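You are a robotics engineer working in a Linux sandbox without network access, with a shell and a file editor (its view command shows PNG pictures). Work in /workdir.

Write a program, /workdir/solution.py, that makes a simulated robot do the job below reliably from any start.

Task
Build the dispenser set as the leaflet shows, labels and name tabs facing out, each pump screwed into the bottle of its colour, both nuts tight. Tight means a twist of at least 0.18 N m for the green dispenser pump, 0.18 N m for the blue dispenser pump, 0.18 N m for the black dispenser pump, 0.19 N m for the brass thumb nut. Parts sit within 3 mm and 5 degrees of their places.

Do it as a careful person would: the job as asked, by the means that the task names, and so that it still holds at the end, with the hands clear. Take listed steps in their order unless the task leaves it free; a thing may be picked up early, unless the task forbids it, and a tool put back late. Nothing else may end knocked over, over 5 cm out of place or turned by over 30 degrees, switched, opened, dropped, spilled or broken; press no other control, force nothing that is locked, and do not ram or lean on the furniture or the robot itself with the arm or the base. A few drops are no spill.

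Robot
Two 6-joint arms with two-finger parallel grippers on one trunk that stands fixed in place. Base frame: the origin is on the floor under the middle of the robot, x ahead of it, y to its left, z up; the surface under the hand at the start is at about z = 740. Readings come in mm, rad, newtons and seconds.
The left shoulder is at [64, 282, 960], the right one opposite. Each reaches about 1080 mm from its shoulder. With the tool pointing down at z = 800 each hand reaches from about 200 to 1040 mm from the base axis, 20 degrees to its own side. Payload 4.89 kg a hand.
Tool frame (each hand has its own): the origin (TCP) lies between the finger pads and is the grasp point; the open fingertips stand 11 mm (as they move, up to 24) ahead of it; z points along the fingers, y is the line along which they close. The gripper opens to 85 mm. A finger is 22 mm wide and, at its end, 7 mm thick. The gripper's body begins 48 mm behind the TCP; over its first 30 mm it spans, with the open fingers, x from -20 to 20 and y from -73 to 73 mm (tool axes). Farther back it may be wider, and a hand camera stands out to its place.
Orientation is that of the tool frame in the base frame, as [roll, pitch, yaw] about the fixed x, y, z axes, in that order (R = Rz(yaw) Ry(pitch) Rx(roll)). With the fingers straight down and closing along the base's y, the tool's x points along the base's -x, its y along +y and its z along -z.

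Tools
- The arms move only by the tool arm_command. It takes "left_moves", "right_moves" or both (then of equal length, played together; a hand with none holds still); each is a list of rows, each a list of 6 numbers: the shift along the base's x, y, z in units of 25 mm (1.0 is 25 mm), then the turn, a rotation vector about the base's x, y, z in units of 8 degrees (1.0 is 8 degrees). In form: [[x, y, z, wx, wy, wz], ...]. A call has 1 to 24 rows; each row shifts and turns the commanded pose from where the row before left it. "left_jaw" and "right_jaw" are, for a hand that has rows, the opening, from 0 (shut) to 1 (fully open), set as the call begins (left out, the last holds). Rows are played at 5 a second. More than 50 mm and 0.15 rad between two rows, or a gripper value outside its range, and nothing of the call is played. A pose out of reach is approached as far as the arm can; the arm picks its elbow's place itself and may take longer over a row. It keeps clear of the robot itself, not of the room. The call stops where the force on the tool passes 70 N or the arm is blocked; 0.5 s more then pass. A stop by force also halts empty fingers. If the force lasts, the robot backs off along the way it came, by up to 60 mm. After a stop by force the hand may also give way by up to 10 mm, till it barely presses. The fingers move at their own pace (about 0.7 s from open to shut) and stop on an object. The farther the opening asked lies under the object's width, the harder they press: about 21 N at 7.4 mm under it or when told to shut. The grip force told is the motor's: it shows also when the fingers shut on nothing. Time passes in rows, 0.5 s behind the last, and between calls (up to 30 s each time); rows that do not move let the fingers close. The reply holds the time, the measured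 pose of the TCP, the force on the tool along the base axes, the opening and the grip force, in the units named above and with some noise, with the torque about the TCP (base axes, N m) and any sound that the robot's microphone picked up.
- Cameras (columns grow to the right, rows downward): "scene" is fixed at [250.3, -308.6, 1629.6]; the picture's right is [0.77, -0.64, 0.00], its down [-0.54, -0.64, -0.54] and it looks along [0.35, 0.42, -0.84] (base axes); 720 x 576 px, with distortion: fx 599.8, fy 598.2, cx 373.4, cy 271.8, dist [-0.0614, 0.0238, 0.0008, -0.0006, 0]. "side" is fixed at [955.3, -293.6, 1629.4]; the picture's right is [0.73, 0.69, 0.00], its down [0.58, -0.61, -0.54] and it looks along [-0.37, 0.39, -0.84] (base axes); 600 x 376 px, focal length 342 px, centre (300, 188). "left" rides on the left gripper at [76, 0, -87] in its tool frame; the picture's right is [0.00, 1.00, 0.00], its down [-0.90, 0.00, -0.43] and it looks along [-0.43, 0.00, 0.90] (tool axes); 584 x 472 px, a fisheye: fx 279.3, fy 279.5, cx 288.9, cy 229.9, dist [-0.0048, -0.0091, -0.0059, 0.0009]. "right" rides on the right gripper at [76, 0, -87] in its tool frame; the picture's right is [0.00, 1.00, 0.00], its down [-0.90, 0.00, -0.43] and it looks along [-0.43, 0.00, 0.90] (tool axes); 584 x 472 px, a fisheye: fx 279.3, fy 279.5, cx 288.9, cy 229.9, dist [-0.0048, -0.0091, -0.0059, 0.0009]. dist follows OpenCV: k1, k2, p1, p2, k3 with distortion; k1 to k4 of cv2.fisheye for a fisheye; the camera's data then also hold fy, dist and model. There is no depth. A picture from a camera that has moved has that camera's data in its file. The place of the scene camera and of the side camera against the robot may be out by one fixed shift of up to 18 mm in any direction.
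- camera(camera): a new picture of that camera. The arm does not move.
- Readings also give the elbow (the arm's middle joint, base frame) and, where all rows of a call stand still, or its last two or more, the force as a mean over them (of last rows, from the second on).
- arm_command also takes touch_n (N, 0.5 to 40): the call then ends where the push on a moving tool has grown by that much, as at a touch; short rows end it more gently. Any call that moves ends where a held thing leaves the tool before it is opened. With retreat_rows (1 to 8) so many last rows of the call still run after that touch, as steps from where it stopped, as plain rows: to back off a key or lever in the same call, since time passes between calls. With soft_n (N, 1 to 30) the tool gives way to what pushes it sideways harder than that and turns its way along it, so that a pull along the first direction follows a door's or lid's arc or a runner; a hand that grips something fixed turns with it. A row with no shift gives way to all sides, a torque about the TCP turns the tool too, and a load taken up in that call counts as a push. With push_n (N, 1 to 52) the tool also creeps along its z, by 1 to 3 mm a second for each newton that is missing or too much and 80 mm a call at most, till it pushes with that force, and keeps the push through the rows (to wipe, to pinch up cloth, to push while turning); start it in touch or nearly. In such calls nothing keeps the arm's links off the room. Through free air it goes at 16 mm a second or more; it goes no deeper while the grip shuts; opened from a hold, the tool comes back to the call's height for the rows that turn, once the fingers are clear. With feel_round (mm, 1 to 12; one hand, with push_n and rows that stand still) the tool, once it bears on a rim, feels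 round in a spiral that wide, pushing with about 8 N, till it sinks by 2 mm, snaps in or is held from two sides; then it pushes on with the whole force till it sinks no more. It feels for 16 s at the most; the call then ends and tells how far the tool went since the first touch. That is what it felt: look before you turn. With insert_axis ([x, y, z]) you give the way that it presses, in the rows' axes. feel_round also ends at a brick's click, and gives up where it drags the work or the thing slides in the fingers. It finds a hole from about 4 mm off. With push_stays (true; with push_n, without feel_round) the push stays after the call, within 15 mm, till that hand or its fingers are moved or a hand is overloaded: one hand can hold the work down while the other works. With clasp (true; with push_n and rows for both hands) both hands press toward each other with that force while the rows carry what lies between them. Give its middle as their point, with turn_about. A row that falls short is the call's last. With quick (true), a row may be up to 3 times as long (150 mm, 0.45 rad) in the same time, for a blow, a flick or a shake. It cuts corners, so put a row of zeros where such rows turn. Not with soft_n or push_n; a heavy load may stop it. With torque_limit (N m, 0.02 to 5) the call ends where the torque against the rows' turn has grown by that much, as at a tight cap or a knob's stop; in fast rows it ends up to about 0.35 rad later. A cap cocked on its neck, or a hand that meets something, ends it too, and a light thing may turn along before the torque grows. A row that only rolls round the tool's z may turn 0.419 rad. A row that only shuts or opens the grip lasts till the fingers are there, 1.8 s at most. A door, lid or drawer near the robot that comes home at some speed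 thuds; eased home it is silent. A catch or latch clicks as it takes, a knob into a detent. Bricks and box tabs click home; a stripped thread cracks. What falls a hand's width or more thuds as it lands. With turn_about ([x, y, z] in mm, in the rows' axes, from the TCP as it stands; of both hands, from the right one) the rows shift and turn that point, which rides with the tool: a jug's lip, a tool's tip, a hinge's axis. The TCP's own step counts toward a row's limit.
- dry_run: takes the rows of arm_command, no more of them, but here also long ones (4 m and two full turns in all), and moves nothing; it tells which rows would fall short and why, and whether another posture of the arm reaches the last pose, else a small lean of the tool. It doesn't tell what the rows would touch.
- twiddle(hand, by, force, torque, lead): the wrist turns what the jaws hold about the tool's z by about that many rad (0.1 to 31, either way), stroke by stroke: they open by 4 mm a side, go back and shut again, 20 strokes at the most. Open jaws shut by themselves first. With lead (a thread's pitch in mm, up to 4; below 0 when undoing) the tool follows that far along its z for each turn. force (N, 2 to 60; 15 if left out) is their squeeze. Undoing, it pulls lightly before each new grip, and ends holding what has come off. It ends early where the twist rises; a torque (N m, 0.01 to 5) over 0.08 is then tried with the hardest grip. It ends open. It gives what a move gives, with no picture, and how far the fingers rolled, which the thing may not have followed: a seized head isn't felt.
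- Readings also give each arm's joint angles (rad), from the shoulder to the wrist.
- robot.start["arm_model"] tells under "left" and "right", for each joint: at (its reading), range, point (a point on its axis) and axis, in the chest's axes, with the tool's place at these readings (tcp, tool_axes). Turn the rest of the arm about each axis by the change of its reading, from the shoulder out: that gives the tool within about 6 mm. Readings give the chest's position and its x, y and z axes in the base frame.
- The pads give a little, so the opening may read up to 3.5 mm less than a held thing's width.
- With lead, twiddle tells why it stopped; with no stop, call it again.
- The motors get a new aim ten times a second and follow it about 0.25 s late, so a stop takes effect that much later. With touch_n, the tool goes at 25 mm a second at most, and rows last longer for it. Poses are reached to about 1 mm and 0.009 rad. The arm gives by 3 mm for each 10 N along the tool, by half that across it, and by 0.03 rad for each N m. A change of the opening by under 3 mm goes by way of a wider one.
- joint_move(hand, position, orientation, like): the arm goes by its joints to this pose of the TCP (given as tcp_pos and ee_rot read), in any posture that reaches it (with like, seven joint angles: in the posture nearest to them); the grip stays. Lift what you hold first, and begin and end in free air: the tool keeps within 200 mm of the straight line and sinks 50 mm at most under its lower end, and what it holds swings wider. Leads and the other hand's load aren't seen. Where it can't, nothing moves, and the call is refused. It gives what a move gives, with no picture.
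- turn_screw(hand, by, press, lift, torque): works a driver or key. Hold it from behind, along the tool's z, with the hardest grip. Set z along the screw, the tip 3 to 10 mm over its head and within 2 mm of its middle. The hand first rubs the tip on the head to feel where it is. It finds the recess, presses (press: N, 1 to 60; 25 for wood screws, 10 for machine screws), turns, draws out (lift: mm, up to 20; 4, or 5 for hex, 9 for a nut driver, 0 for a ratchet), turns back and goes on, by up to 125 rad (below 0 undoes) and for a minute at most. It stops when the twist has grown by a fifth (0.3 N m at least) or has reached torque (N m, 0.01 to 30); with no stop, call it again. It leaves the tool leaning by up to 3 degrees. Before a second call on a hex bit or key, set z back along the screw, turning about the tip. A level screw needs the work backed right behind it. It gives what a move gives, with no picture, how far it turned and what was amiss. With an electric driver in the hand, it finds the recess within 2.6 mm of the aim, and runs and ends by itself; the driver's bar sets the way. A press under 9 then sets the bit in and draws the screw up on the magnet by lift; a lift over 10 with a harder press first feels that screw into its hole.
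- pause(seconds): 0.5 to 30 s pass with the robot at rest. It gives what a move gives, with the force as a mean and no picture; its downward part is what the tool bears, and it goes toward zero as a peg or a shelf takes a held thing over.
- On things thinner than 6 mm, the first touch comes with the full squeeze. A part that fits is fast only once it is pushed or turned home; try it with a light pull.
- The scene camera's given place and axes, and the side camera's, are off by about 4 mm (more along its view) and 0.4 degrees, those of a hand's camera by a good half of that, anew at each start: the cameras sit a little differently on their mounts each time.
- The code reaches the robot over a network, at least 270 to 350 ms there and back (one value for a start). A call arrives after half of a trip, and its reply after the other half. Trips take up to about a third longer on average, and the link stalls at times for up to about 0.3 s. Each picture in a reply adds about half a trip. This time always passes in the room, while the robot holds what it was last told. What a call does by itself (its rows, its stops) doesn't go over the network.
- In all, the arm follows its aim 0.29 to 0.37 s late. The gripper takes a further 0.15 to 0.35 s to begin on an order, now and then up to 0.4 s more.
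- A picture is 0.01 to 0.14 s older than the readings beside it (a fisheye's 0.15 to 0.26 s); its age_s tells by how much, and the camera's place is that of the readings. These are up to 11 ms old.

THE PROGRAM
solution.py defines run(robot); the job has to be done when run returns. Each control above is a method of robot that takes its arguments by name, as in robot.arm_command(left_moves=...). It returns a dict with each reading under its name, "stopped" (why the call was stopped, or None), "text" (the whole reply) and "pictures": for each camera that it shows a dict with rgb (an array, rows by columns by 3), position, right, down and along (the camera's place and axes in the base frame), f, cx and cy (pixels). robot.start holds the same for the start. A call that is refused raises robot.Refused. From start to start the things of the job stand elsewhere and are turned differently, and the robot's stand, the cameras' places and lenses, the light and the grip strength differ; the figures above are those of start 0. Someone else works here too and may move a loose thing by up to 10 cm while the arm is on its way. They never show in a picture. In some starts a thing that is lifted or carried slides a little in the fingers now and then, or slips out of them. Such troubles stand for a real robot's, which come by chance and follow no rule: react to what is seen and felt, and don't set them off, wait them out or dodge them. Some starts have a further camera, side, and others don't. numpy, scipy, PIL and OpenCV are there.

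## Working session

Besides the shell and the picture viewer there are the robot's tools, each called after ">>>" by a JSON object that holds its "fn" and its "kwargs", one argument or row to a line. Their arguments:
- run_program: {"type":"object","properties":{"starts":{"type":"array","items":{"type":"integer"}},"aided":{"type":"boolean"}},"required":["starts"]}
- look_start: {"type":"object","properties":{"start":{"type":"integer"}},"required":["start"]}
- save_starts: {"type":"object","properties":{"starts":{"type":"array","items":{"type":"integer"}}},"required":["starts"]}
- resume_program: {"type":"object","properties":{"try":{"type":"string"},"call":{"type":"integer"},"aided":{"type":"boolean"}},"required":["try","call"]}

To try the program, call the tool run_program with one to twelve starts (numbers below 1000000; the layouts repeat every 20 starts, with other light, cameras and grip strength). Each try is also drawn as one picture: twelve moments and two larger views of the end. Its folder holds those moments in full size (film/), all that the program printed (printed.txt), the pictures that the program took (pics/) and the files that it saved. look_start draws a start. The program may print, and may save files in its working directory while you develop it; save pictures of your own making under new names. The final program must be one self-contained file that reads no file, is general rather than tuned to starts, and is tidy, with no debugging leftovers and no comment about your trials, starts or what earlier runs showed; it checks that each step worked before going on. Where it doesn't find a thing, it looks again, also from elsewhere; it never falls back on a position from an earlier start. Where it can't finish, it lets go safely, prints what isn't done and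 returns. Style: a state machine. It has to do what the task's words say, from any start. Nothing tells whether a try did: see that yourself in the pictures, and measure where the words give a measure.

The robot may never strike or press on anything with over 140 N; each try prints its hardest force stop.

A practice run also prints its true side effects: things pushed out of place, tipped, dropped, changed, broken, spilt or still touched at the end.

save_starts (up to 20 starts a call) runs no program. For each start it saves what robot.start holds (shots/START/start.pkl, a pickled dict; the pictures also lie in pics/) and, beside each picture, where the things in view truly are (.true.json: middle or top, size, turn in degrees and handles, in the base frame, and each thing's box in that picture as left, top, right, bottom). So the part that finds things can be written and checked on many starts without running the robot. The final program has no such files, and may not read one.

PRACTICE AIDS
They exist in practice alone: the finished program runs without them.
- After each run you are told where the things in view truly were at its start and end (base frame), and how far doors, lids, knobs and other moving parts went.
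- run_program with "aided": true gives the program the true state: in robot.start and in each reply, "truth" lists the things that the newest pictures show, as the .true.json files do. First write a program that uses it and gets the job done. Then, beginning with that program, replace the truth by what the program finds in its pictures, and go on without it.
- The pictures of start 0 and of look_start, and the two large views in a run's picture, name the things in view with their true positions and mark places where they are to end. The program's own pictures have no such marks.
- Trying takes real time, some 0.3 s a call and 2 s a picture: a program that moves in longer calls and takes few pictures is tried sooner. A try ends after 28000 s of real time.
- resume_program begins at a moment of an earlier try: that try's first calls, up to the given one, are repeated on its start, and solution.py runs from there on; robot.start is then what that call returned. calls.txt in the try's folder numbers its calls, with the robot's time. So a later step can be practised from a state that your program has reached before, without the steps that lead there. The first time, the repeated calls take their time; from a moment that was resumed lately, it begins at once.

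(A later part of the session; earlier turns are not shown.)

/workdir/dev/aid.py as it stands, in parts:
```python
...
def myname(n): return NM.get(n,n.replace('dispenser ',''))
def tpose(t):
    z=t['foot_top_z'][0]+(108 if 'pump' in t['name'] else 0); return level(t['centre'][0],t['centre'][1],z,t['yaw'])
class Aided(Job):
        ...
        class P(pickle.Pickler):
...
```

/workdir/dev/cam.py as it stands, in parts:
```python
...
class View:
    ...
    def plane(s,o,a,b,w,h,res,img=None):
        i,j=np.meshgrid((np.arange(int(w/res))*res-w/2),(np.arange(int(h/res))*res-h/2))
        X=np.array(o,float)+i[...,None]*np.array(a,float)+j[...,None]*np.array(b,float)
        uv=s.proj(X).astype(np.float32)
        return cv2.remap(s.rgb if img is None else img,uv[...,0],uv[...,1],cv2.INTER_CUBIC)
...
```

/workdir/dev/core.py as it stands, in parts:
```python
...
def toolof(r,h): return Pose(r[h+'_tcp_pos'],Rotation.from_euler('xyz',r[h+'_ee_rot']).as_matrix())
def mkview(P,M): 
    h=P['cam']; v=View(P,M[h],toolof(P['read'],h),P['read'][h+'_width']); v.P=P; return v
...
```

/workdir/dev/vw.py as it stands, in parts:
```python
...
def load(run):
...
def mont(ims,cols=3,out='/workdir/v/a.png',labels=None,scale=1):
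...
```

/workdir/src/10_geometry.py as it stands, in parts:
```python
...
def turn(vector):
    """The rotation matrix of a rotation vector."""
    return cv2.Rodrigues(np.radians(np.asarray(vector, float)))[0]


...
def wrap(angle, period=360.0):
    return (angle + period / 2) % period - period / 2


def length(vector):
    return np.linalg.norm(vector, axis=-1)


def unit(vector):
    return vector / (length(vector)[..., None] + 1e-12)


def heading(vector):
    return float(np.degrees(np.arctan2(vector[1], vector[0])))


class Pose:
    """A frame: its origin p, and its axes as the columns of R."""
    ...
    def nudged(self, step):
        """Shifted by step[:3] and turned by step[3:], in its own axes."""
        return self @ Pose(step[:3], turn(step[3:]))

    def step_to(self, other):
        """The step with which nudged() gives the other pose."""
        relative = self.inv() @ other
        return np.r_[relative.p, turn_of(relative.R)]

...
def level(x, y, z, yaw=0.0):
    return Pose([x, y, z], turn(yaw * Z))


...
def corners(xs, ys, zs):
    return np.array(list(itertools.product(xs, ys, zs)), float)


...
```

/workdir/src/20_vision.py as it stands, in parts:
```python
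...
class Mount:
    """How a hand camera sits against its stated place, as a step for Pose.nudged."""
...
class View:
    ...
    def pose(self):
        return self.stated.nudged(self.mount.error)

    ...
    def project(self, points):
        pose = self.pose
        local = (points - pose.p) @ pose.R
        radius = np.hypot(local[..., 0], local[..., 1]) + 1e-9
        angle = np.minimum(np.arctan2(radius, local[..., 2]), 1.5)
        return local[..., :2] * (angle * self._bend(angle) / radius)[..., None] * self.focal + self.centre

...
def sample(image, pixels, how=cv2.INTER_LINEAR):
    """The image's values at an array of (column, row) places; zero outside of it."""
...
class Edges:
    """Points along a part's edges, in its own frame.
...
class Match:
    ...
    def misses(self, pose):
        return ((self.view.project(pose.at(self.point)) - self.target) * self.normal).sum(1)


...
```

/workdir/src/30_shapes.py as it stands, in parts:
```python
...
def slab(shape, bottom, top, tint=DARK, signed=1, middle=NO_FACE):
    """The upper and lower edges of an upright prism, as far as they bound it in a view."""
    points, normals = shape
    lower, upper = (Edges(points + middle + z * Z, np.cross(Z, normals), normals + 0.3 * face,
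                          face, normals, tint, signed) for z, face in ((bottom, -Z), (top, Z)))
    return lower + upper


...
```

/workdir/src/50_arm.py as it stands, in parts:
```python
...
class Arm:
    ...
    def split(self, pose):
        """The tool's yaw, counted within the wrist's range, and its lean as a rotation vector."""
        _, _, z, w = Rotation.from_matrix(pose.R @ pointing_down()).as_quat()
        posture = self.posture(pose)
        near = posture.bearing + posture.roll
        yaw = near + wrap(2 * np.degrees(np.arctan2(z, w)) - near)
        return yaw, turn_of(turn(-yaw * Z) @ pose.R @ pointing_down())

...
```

View /workdir/v/a.png

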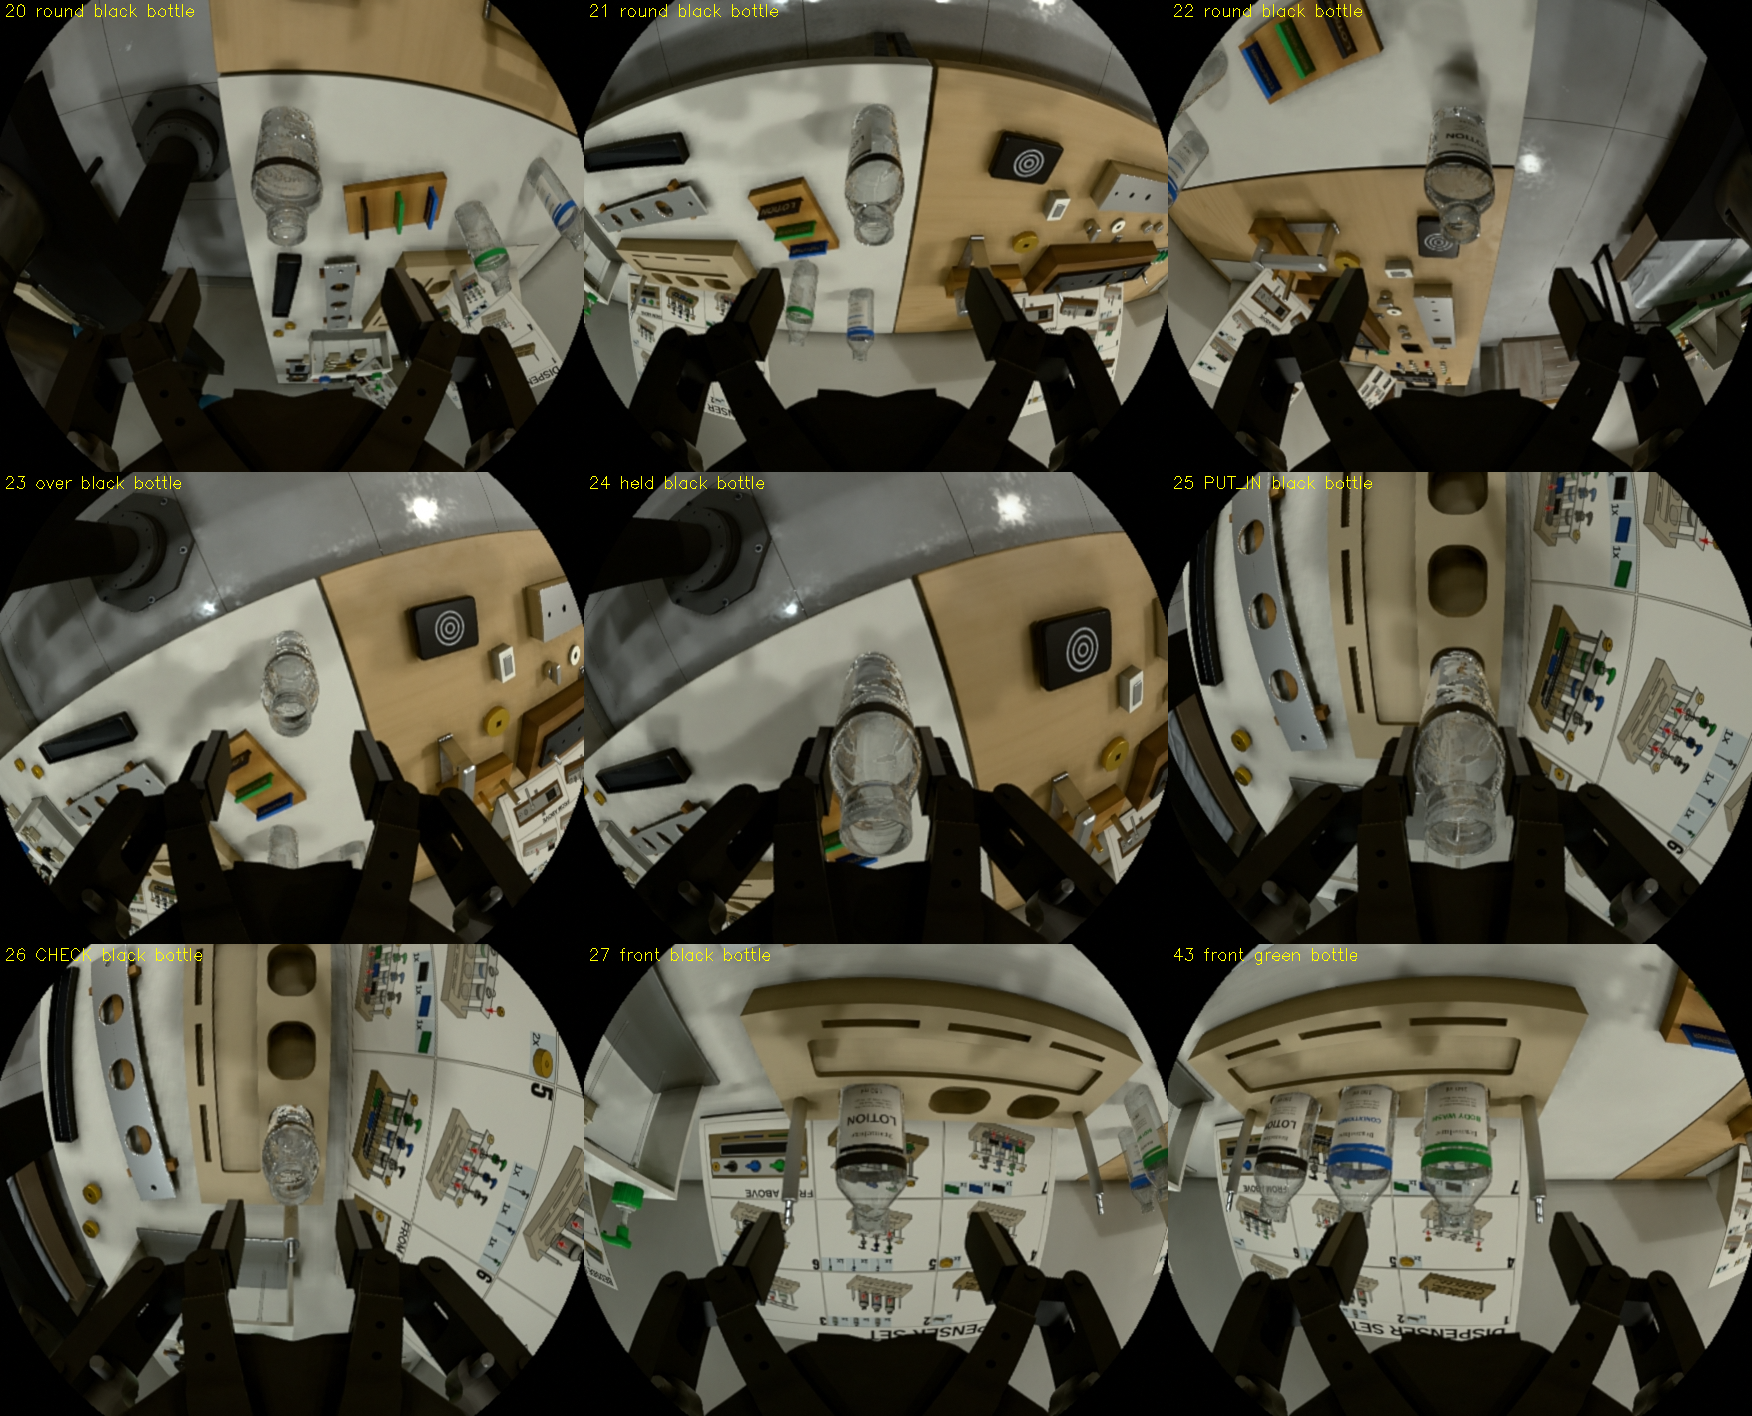

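View /workdir/v/b.png

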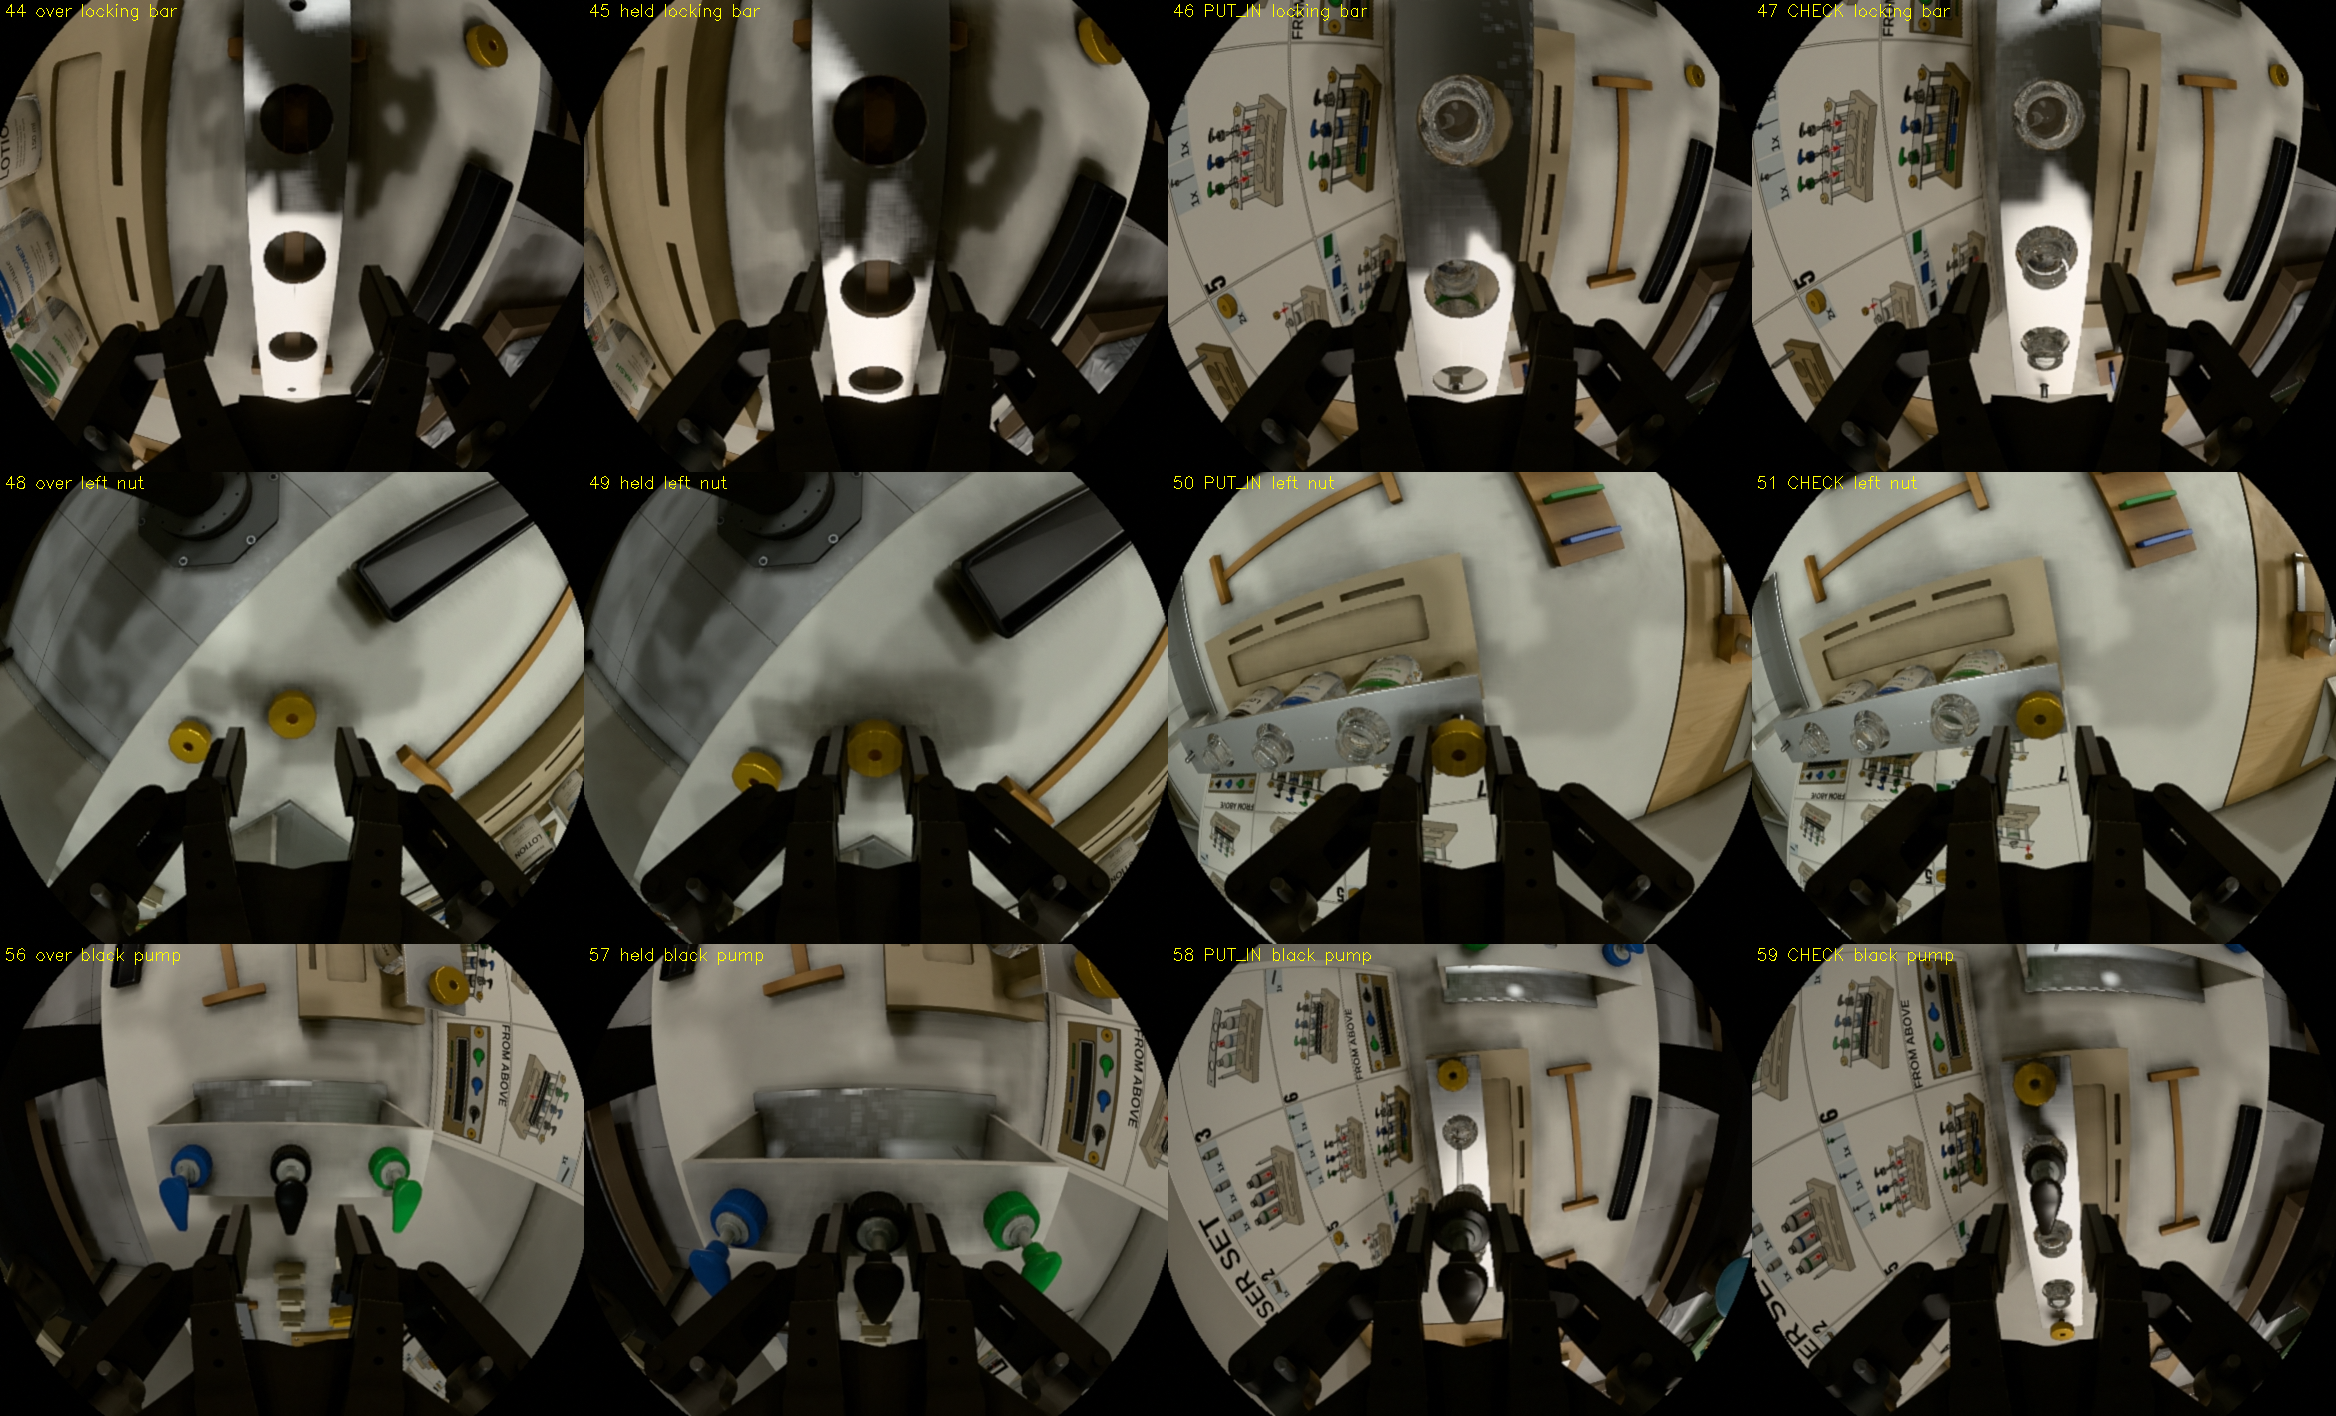

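View /workdir/v/c.png

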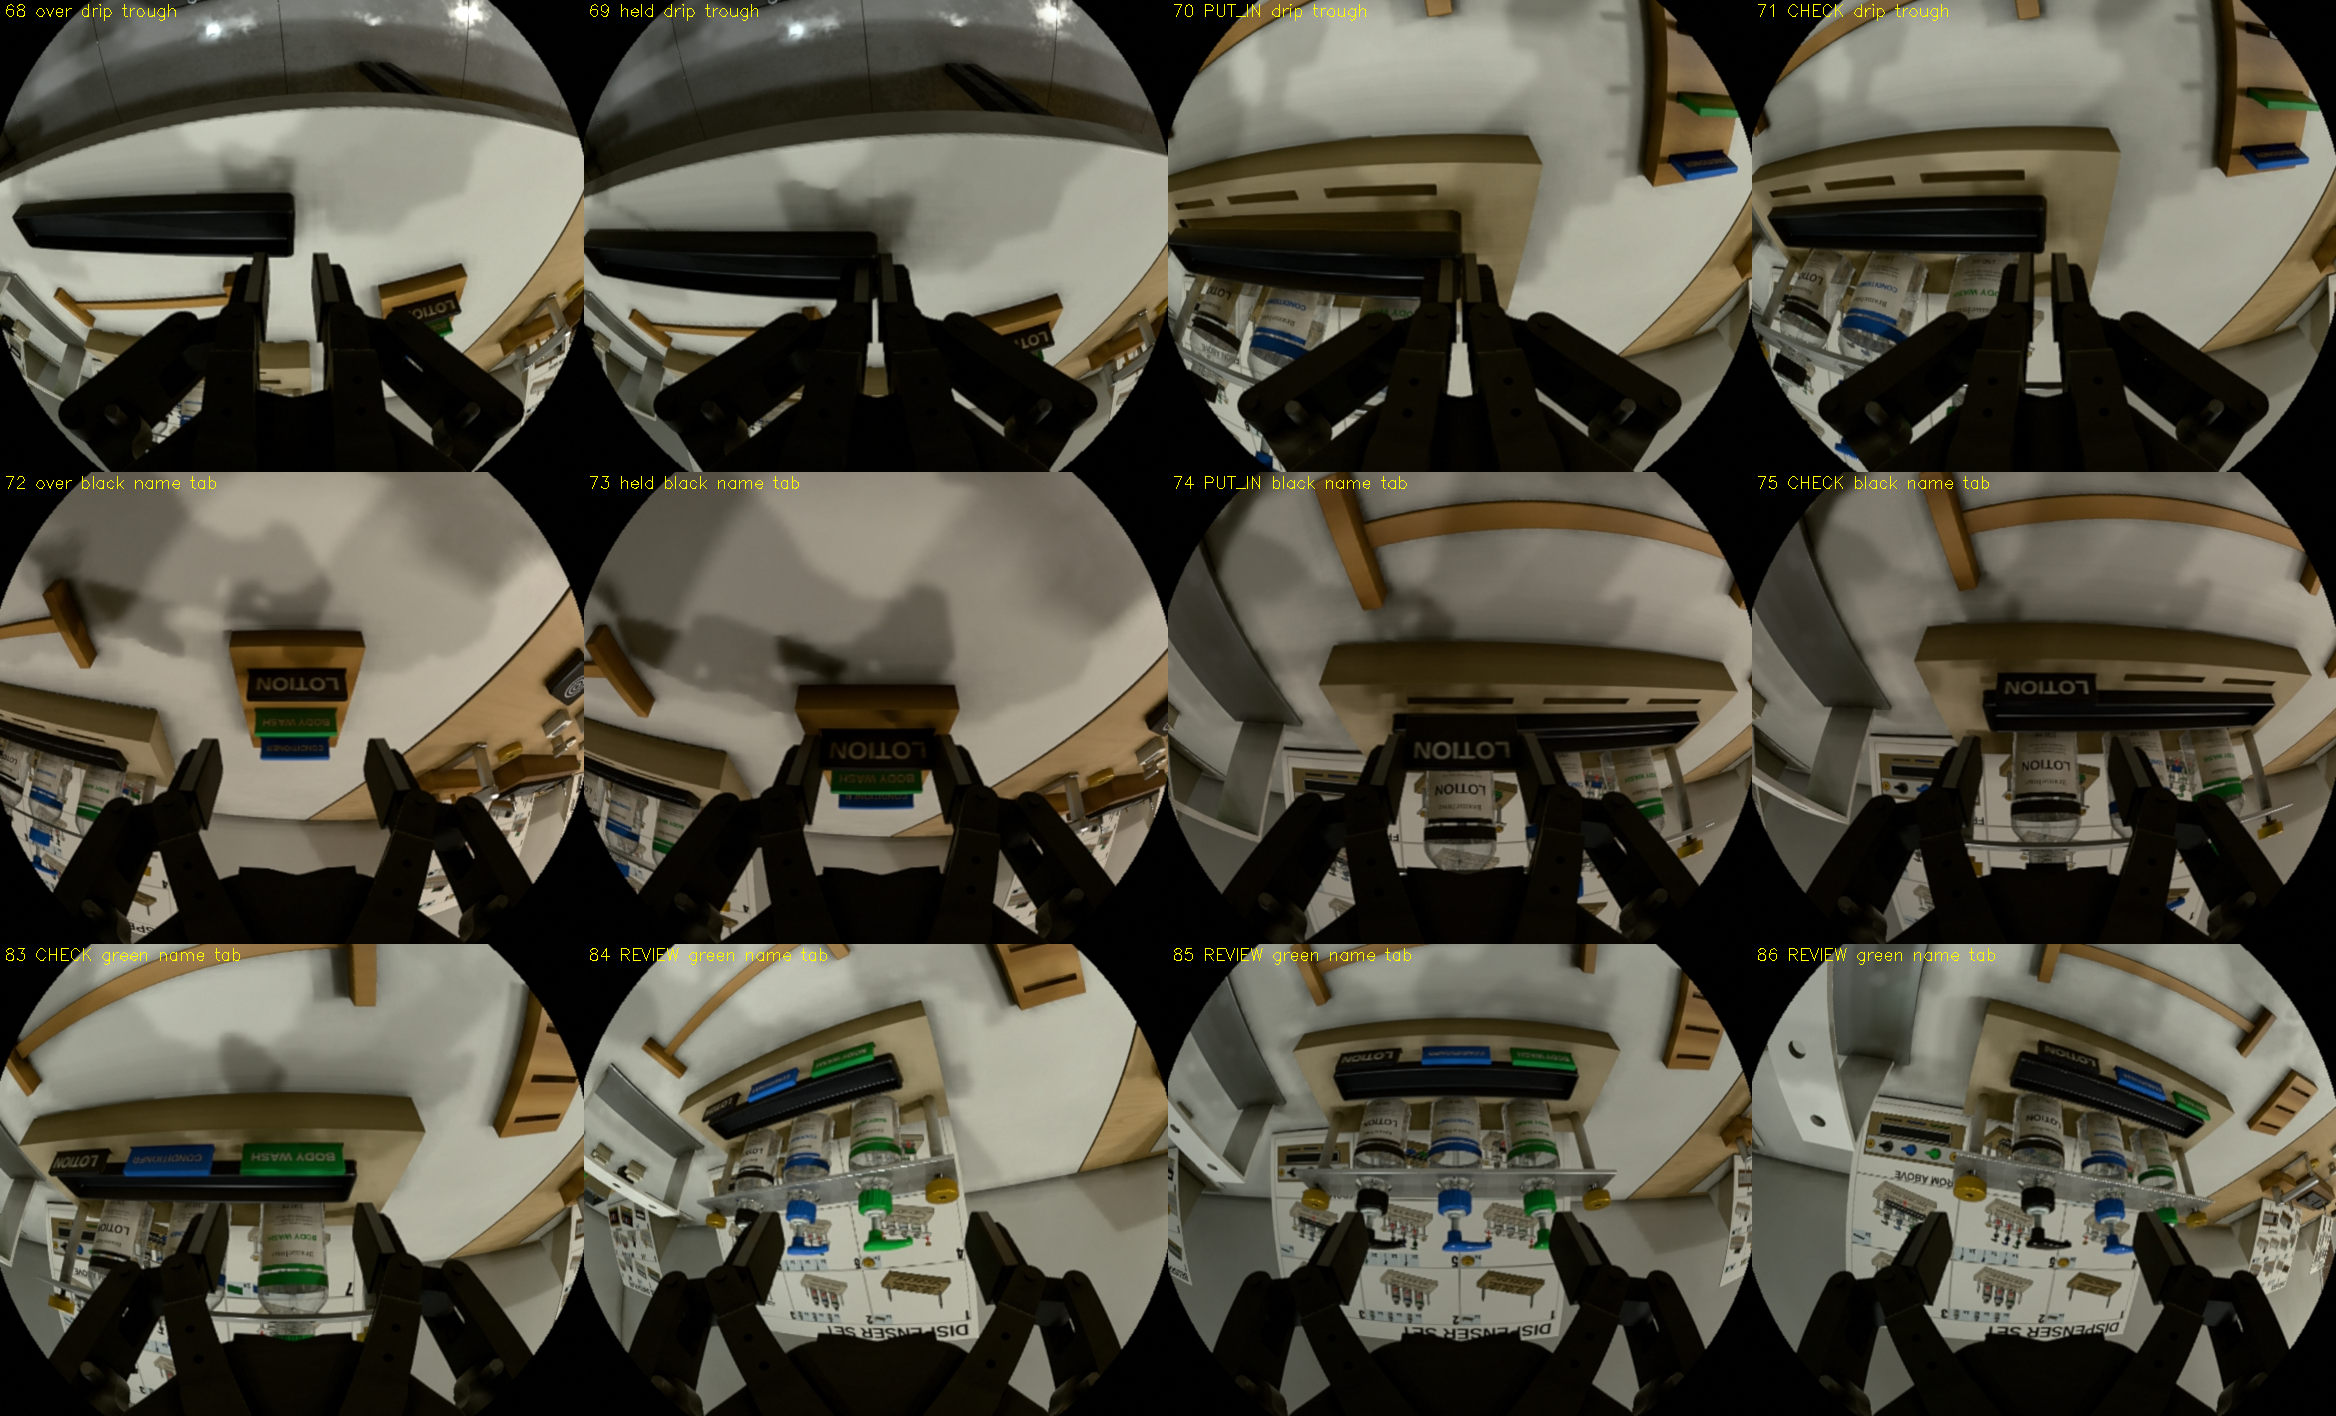

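```bash
cd /workdir && grep -n "def grid" -A14 dev/cam.py; cat > dev/ds.py <<'E'
from core import *
from aid import myname,tpose
RUNS=['011_start%d'%s for s in (104,105,109,110,114,117,118)]
class DS:
    def __init__(s,run):
        s.run=run; s.S=load(run); c=pickle.load(open(f'/workdir/runs/{run}/cal.pkl','rb')); s.base=Pose(*c['base']); s.M={h:Mount() for h in('left','right')}
        for h in s.M: s.M[h].error=c[h]
        s.V={}
    def view(s,i):
        if i not in s.V: s.V[i]=mkview(s.S[i],s.M); s.V[i].i=i
        return s.V[i]
    def tagged(s,tag): return [s.view(i) for i,P in enumerate(s.S) if P['tag'].startswith(tag)]
    def truths(s,v,name): return [t for t in v.P['truth'] if myname(t['name'])==name or ('nut' in name and 'nut' in t['name'])]
    def true(s,v,name):
        tool=toolof(v.P['read'],v.P['cam']); ts=s.truths(v,name)
        return tpose(min(ts,key=lambda t:length(np.array(t['centre'])-tool.p))) if ts else None
E
cat > dev/m1.py <<'E'
from ds import *
D=DS('011_start105'); ims=[]
def pl(v,T,o,a,b,w,h,res=.25,**k):
    o=np.array(o,float);a=np.array(a,float);b=np.array(b,float)
    return plane(v,T.at(o),T.R@a,T.R@b,w,h,res,oo=(o@abs(a),o@abs(b)),sg=(a.sum(),b.sum()),**k)
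for c in('black','blue','green'):
    v=D.tagged(f'front {c} bottle')[0]; T=D.true(v,f'{c} bottle'); print(T)
    ims.append(pl(v,T,(0,-19,70),X,-Z,80,120))
v=D.tagged('CHECK green name')[0]; T=D.true(v,'green bottle'); ims.append(pl(v,T,(0,-19,70),X,-Z,80,120))
v=D.tagged('round green')[1]; T=D.true(v,'green bottle'); T=level(*T.p,heading(T.p-v.pose.p)-90); ims.append(pl(v,T,(0,0,90),X,-Z,80,120))
v=D.tagged('over green pump')[0]; T=D.true(v,'green pump'); ims.append(pl(v,T,(0,0,45),X,-Y,80,80)); ims.append(pl(v,T,(0,0,16),X,-Y,80,80))
v=D.tagged('REVIEW')[1]; T=D.true(v,'blue pump'); ims.append(pl(v,T,(0,0,20),X,-Z,80,80))
v=D.tagged('over blue name')[0]; T=D.true(v,'blue name tab'); ims.append(pl(v,T,(0,-2.5,20),X,-Z,80,80))
v=D.tagged('over left nut')[0]; T=D.true(v,'left nut'); ims.append(pl(v,T,(0,0,14),X,-Y,80,80))
mont(ims,5)
E
python3 dev/m1.py
```

```text
34:def grid(im,w,h,res,step=10,gain=1.0,o=(0,0),sg=(1,1)):
35-    im=np.clip(im*float(gain),0,255).astype(np.uint8).copy()
36-    for x in range(-int(w/2)//step*step,int(w/2)+1,step):
37-        px=int(round((x+w/2)/res)); cv2.putText(im,str(int(o[0]+sg[0]*x)),(px-8,im.shape[0]-3),0,.3,(255,255,0),1)
38-        for y in range(-int(h/2)//step*step,int(h/2)+1,step):
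39-            py=int(round((y+h/2)/res)); cv2.drawMarker(im,(px,py),(255,0,0),cv2.MARKER_CROSS,4,1)
40-    for y in range(-int(h/2)//step*step,int(h/2)+1,step):
41-        py=int(round((y+h/2)/res)); cv2.putText(im,str(int(o[1]+sg[1]*y)),(1,py+3),0,.3,(255,255,0),1)
42-    return im
[684.0, -22.0, 746.0] yaw -90.0 tilt 0.0
[686.0, 50.0, 746.0] yaw -88.0 tilt 0.0
[684.0, 121.0, 746.0] yaw -90.0 tilt 0.0
```

View /workdir/v/a.png

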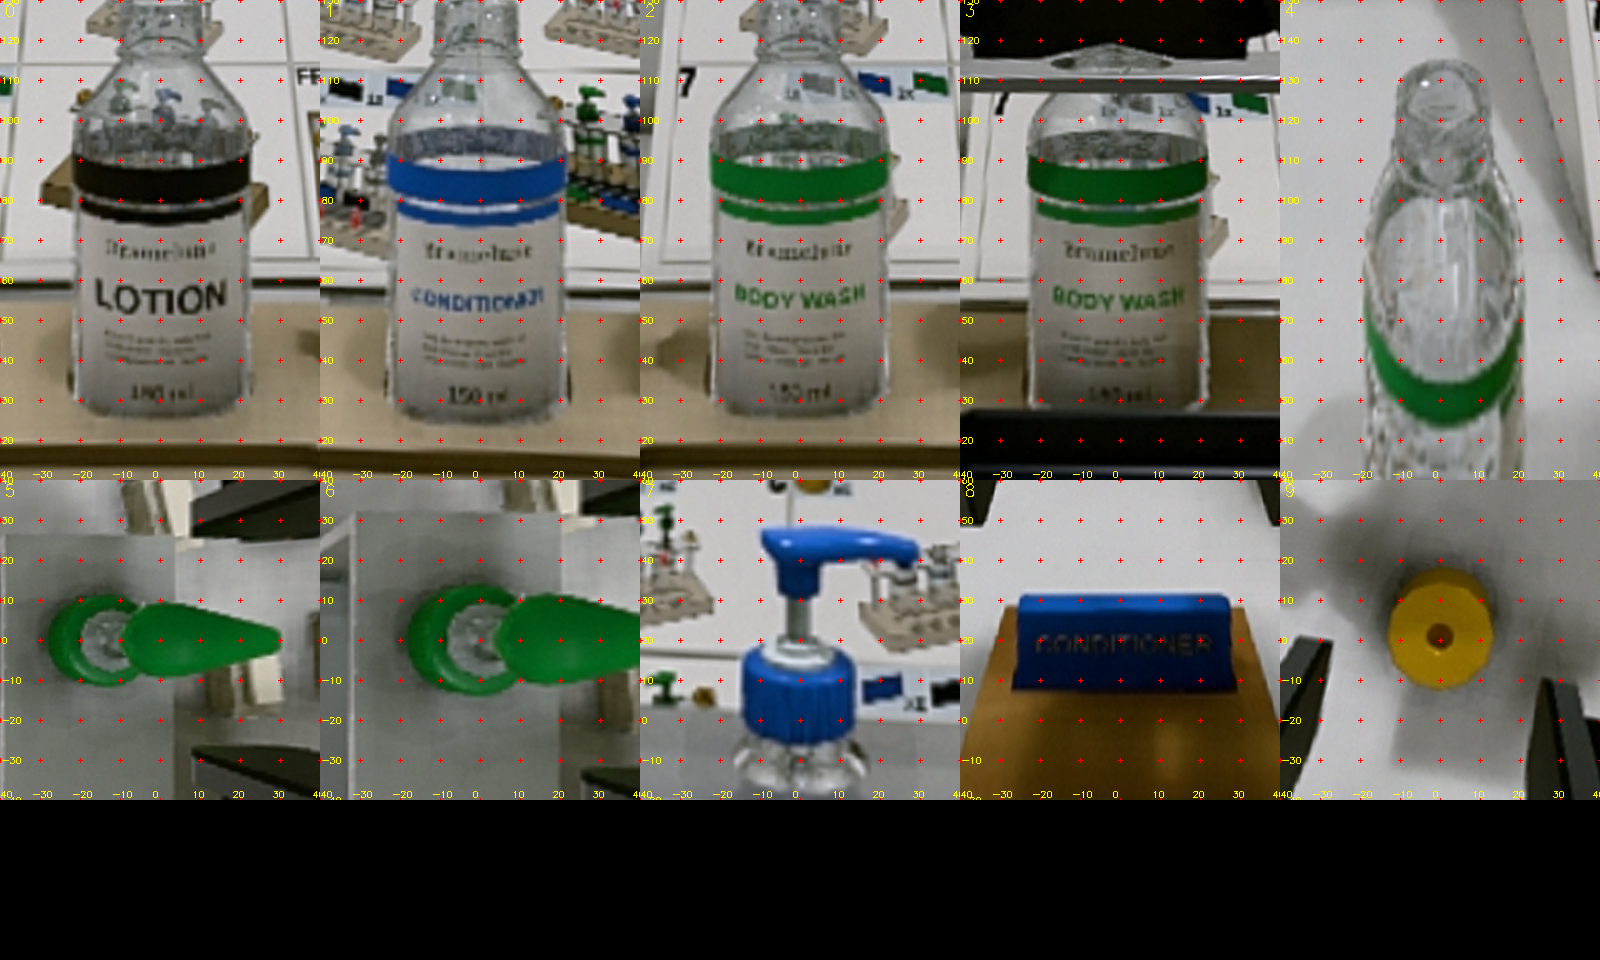

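```bash
cd /workdir && cat > dev/shapefit.py <<'E'
from ds import *
from scipy.optimize import least_squares
from scipy.spatial import cKDTree
def shapefit(fn,p0,cases,spread,rounds=3,reaches=(4,3,2,2)):
    """fn(params,colour)->Edges with a fixed number of points; cases: (colour, pose, views)"""
    p=np.array(p0,float); free=np.flatnonzero(spread)
    for r in range(rounds):
        fits=[Fit(fn(p,c),T,vs,spread,reaches) for c,T,vs in cases]
        e0=fn(p,'green').point; tree=cKDTree(e0); J=np.stack([(fn(p+.01*d,'green').point-e0)/.01 for d in np.eye(len(p))],-1)
        H=np.eye(len(p))*.1; g=np.zeros(len(p))
        for f in fits:
            A=[];B=[];R=[]
            for m in f.matches:
                if not len(m.point): continue
                idx=tree.query(m.point)[1]; r0=m.misses(f.pose); pt=m.point; cols=[]
                for k in range(len(p)): m.point=pt+.01*J[idx,:,k]; cols.append((m.misses(f.pose)-r0)/.01)
                m.point=pt; w=np.sqrt(m.weight/(1+(r0/.7)**2))[:,None]
                A.append(np.stack(cols,1)*w); B.append(np.stack([(m.misses(f.pose.nudged(.01*np.eye(6)[k]))-r0)/.01 for k in free],1)*w); R.append(r0*w[:,0])
            if not A: continue
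            A=np.vstack(A);B=np.vstack(B);R=np.concatenate(R); A=A-B@np.linalg.solve(B.T@B+np.eye(len(free))*.1,B.T@A); H+=A.T@A; g+=A.T@R
        p=p-np.linalg.solve(H,g)
        E=np.array([T.step_to(f.pose) for f,(c,T,vs) in zip(fits,cases)])
    print('params',p,'q',np.percentile([f.quality for f in fits],[0,10,50]),'err mean',E.mean(0)[free],'sd',E.std(0)[free],'max',abs(E).max(0)[free])
    return p,fits
TINT={'green':[1.2,-1.4,0.4],'blue':[1.2,0,-1.0],'black':DARK,'brass':[-0.7,-0.3,1.0]}
def flanks(points,zs,tint):
    out=np.array([turn(a*Z)@X for a in range(5,360,10)]); sup=points[(points@out.T).argmax(0)]
    es=[Edges(sup+z*Z+1e-4*out,Z,out,out@turn(5*Z),out@turn(-5*Z),tint) for z in zs]
    return functools.reduce(Edges.__add__,es)
E
cat > dev/m2.py <<'E'
from shapefit import *
def sec(p,ang):
    a,b,c=p[:3]; t=np.radians(ang); h=lambda t:np.sqrt((a*np.cos(t))**2+(b*np.sin(t))**2)+c*np.sin(2*t)**2
    n=np.c_[np.cos(t),np.sin(t),0*t]; return n*h(t)[:,None]+np.cross(Z,n)*((h(t+1e-4)-h(t-1e-4))/2e-4)[:,None],n
def fn(p,c):
    ang=np.arange(0,360,5.); P,N=sec(p,ang); t=TINT[c]; lab=abs(wrap(ang+90))<45; free=abs(wrap(ang+90))>75
    al=np.cross(Z,N)
    e=Edges(P+p[4]*Z,al,Z,N,NO_FACE,t)+Edges(P+p[3]*Z,al,-Z,N,NO_FACE,t)[free]+Edges(P+p[5]*Z,al,-Z,N,NO_FACE,t)[lab]
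    P,N=sec(p,np.arange(5,360,10.))
    for z in(81,83.5,86): e+=Edges(P+z*Z,Z,N,N@turn(5*Z),N@turn(-5*Z),t)
    return e
cases=[]
for r in RUNS:
    D=DS(r)
    for c in('black','blue','green'):
        vs=D.tagged(f'round {c}'); cases.append((c,D.true(vs[0],c+' bottle'),vs))
        vs=D.tagged('REVIEW')+D.tagged(f'CHECK {c} name'); cases.append((c,D.true(vs[0],c+' bottle'),vs)) if len(vs)>3 else 0
p,fits=shapefit(fn,[24.7,19.2,0.5,79,88,73.5],cases,[3,3,0,0,0,8])
print(sec(p,np.arange(0,91,15.))[0][:,:2].T)
# unwrap
ims=[]
ang=np.arange(-200,20,.25); P,N=sec(p,ang); zs=np.arange(95,10,-.25); G=P[None]+zs[:,None,None]*Z
for c in('black','blue','green'):
    tot=0;W=1e-6
    for f,(cc,T,vs) in zip(fits,cases):
        if cc==c:
            for v in vs:
                w=(np.clip((unit(f.pose.inv().at(v.pose.p)-G)*N).sum(-1),0,1)**4)[...,None]; tot=tot+w*sample(v.rgb,v.project(f.pose.at(G))); W=W+w
    im=np.clip(tot/W*200,0,255).astype(np.uint8); im[:8,::40]=255; ims.append(im)
mont(ims,2)
E
python3 dev/m2.py
```

```text
params [24.81 19.59 -0.01 79.82 88.26 74.31] q [0.84 0.92 0.97] err mean [ 0.03 -0.06 -0.22] sd [0.4  0.5  1.41] max [0.91 1.43 4.14]
[[24.81 24.28 22.58 19.47 14.63  7.96  0.  ]
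 [ 0.    4.04  8.11 12.13 15.81 18.55 19.59]]
```

View /workdir/v/a.png

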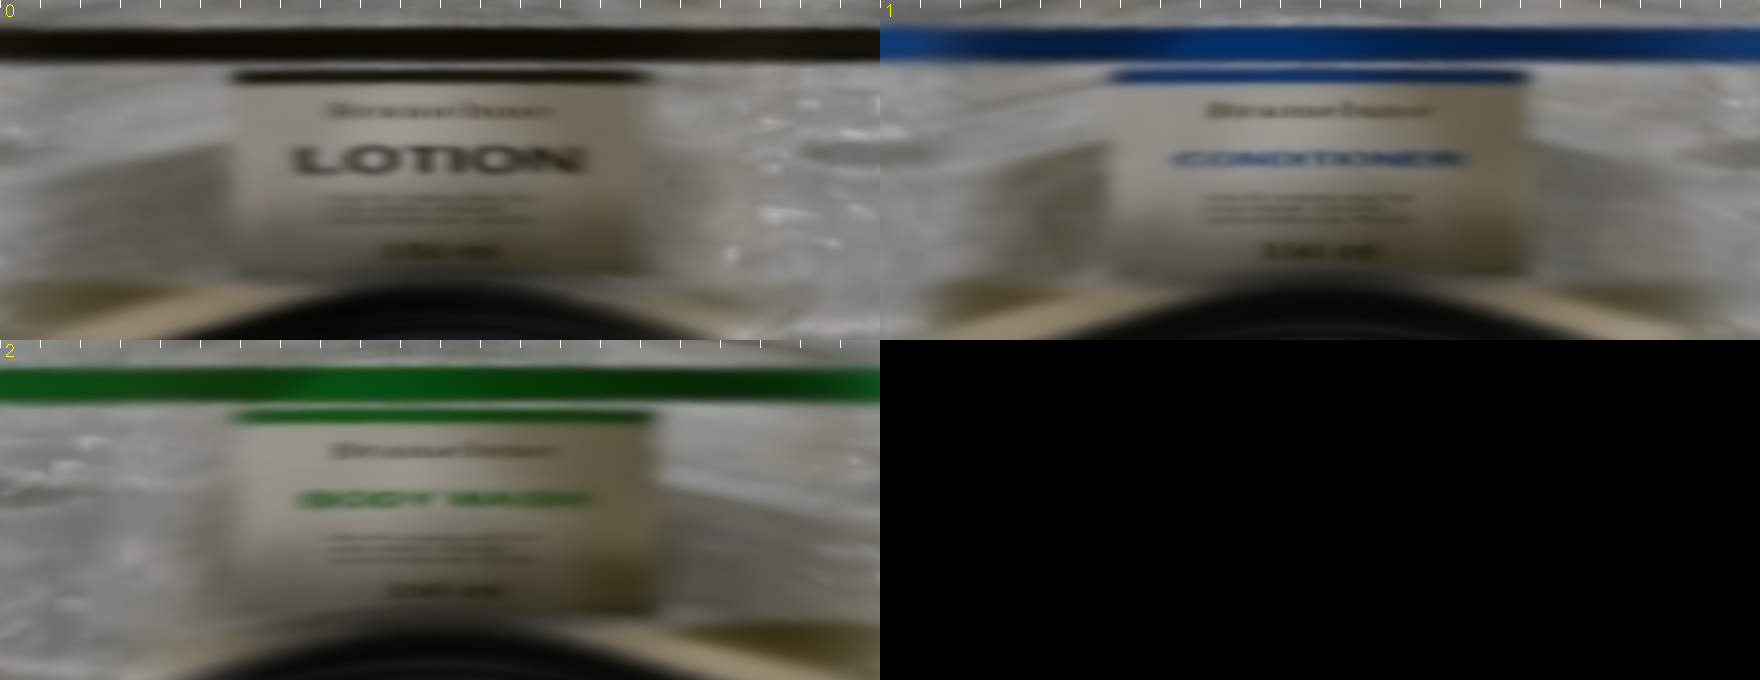

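```bash
cd /workdir && cat > dev/m3.py <<'E'
from shapefit import *
def circ(r,n=36):
    t=np.radians(np.arange(n)*360/n); N=np.c_[np.cos(t),np.sin(t),0*t]; return N*r,N
def rect(a,b,na,nb,m=.9):
    P=[];N=[]
    for s in(1,-1):
        P+=[[u*a,s*b,0] for u in np.linspace(-m,m,na)]+[[s*a,u*b,0] for u in np.linspace(-.6,.6,nb)]; N+=[[0,s,0]]*na+[[s,0,0]]*nb
    return np.array(P,float),np.array(N,float)
def nut(p,c):
    t=TINT['brass']; return slab(circ(p[0]),p[1],p[2],t)+flanks(circ(p[0],72)[0],(3,7,11),t)+rim(circ(p[3],12),[0,0,14],[.6,.4,0])
def pump(p,c):
    t=TINT[c]; r,z0,z1,rb,xt,rt,h0,h1,sl,bul=p
    P=[];N=[]
    for a in np.r_[np.arange(90,271,15),np.arange(-60,61,30)]:
        n=turn(a*Z)@X; N.append(n); P.append(n*rb if a>=90 else n*rt+xt*X)
    for s in(1,-1):
        for u in np.linspace(.1,.95,9): P.append([u*xt,s*(rb+(rt-rb)*u+bul*4*u*(1-u)),0]); N.append(unit(np.array([.23,s,0])))
    P=np.array(P);N=np.array(N); P[:,2]=-sl*(np.maximum(P[:,0],0)/30)**2
    return slab(circ(r),z0,z1,t)+flanks(circ(r,72)[0],(3,8,13),t)+slab((P,N),h0,h1,t)
def trough(p,c): return slab(rect(p[0],p[1],30,8),p[2],p[3])
def bar(p,c):
    e=slab(rect(p[0],p[1],30,8),0,4,DARK,0)
    for x in(-72,0,72): P,N=circ(p[2],24); e+=slab((P,-N),0,4,DARK,0,x*X)
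    for x in(-128,128): e+=rim(circ(p[3],8),[x,0,4],DARK,0)
    return e
def tab(p,c):
    t=TINT[c]; return slab(rect(p[0],p[1],16,2),p[2],p[3],t)+flanks(corners((-p[0],p[0]),(-p[1],p[1]),[0]),(12,15,18,21,24),t)
DD=[DS(r) for r in RUNS]
def cases(names,extra):
    o=[]
    for D in DD:
        for n in names:
            vs=D.tagged('over '+n)[:1]
            if not vs: continue
            T=D.true(vs[0],n); 
            more=[v for tg in extra for v in D.tagged(tg) if v.i<vs[0].i and D.true(v,n) and length(D.true(v,n).p-T.p)<1.5 and length(v.pose.p-T.p)<380]
            o.append((n.split()[0],T,vs+more))
    return o
C=('black','blue','green')
shapefit(nut,[13.3,0,14,3],cases(['left nut','right nut'],['SURVEY','over']),[3,3,0,0,0,0])
shapefit(pump,[14,0,15,9.3,27,3,43,46,3,1],cases([c+' pump' for c in C],['SURVEY','over','held']),[3,3,0,0,0,8])
shapefit(trough,[110,18,0,16],cases(['drip trough'],['SURVEY','over']),[3,3,0,0,0,8])
shapefit(bar,[143,24,16.5,3.8],cases(['locking bar'],['SURVEY','over']),[3,3,0,0,0,8])
shapefit(tab,[27,2.5,9,28],cases([c+' name tab' for c in C],['SURVEY','round']),[3,3,0,0,0,8])
E
time python3 dev/m3.py
```

```text
params [12.78  3.87 13.84  3.03] q [0.81 0.87 0.94] err mean [-0.16  0.11] sd [0.41 0.49] max [0.95 0.74]
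params [13.63  1.58 15.21  8.88 26.46  3.09 43.51 46.67  2.36  0.53] q [0.77 0.85 0.88] err mean [-0.06  0.17  0.04] sd [0.51 0.58 0.31] max [1.05 1.2  0.67]
params [109.74  17.73   0.6   14.84] q [0.89 0.91 0.94] err mean [ 0.09  0.09 -0.06] sd [0.54 0.37 0.21] max [0.85 0.59 0.39]
params [142.75  23.62  16.79   3.43] q [0.86 0.87 0.88] err mean [ 0.13  0.32 -0.12] sd [0.49 0.41 0.29] max [0.96 0.78 0.47]
params [26.54  2.56  7.8  27.22] q [0.82 0.87 0.93] err mean [-0.05  0.02 -0.02] sd [0.34 0.43 0.22] max [0.71 0.93 0.55]
real	0m42.006s
user	0m36.324s
sys	0m5.536s
```

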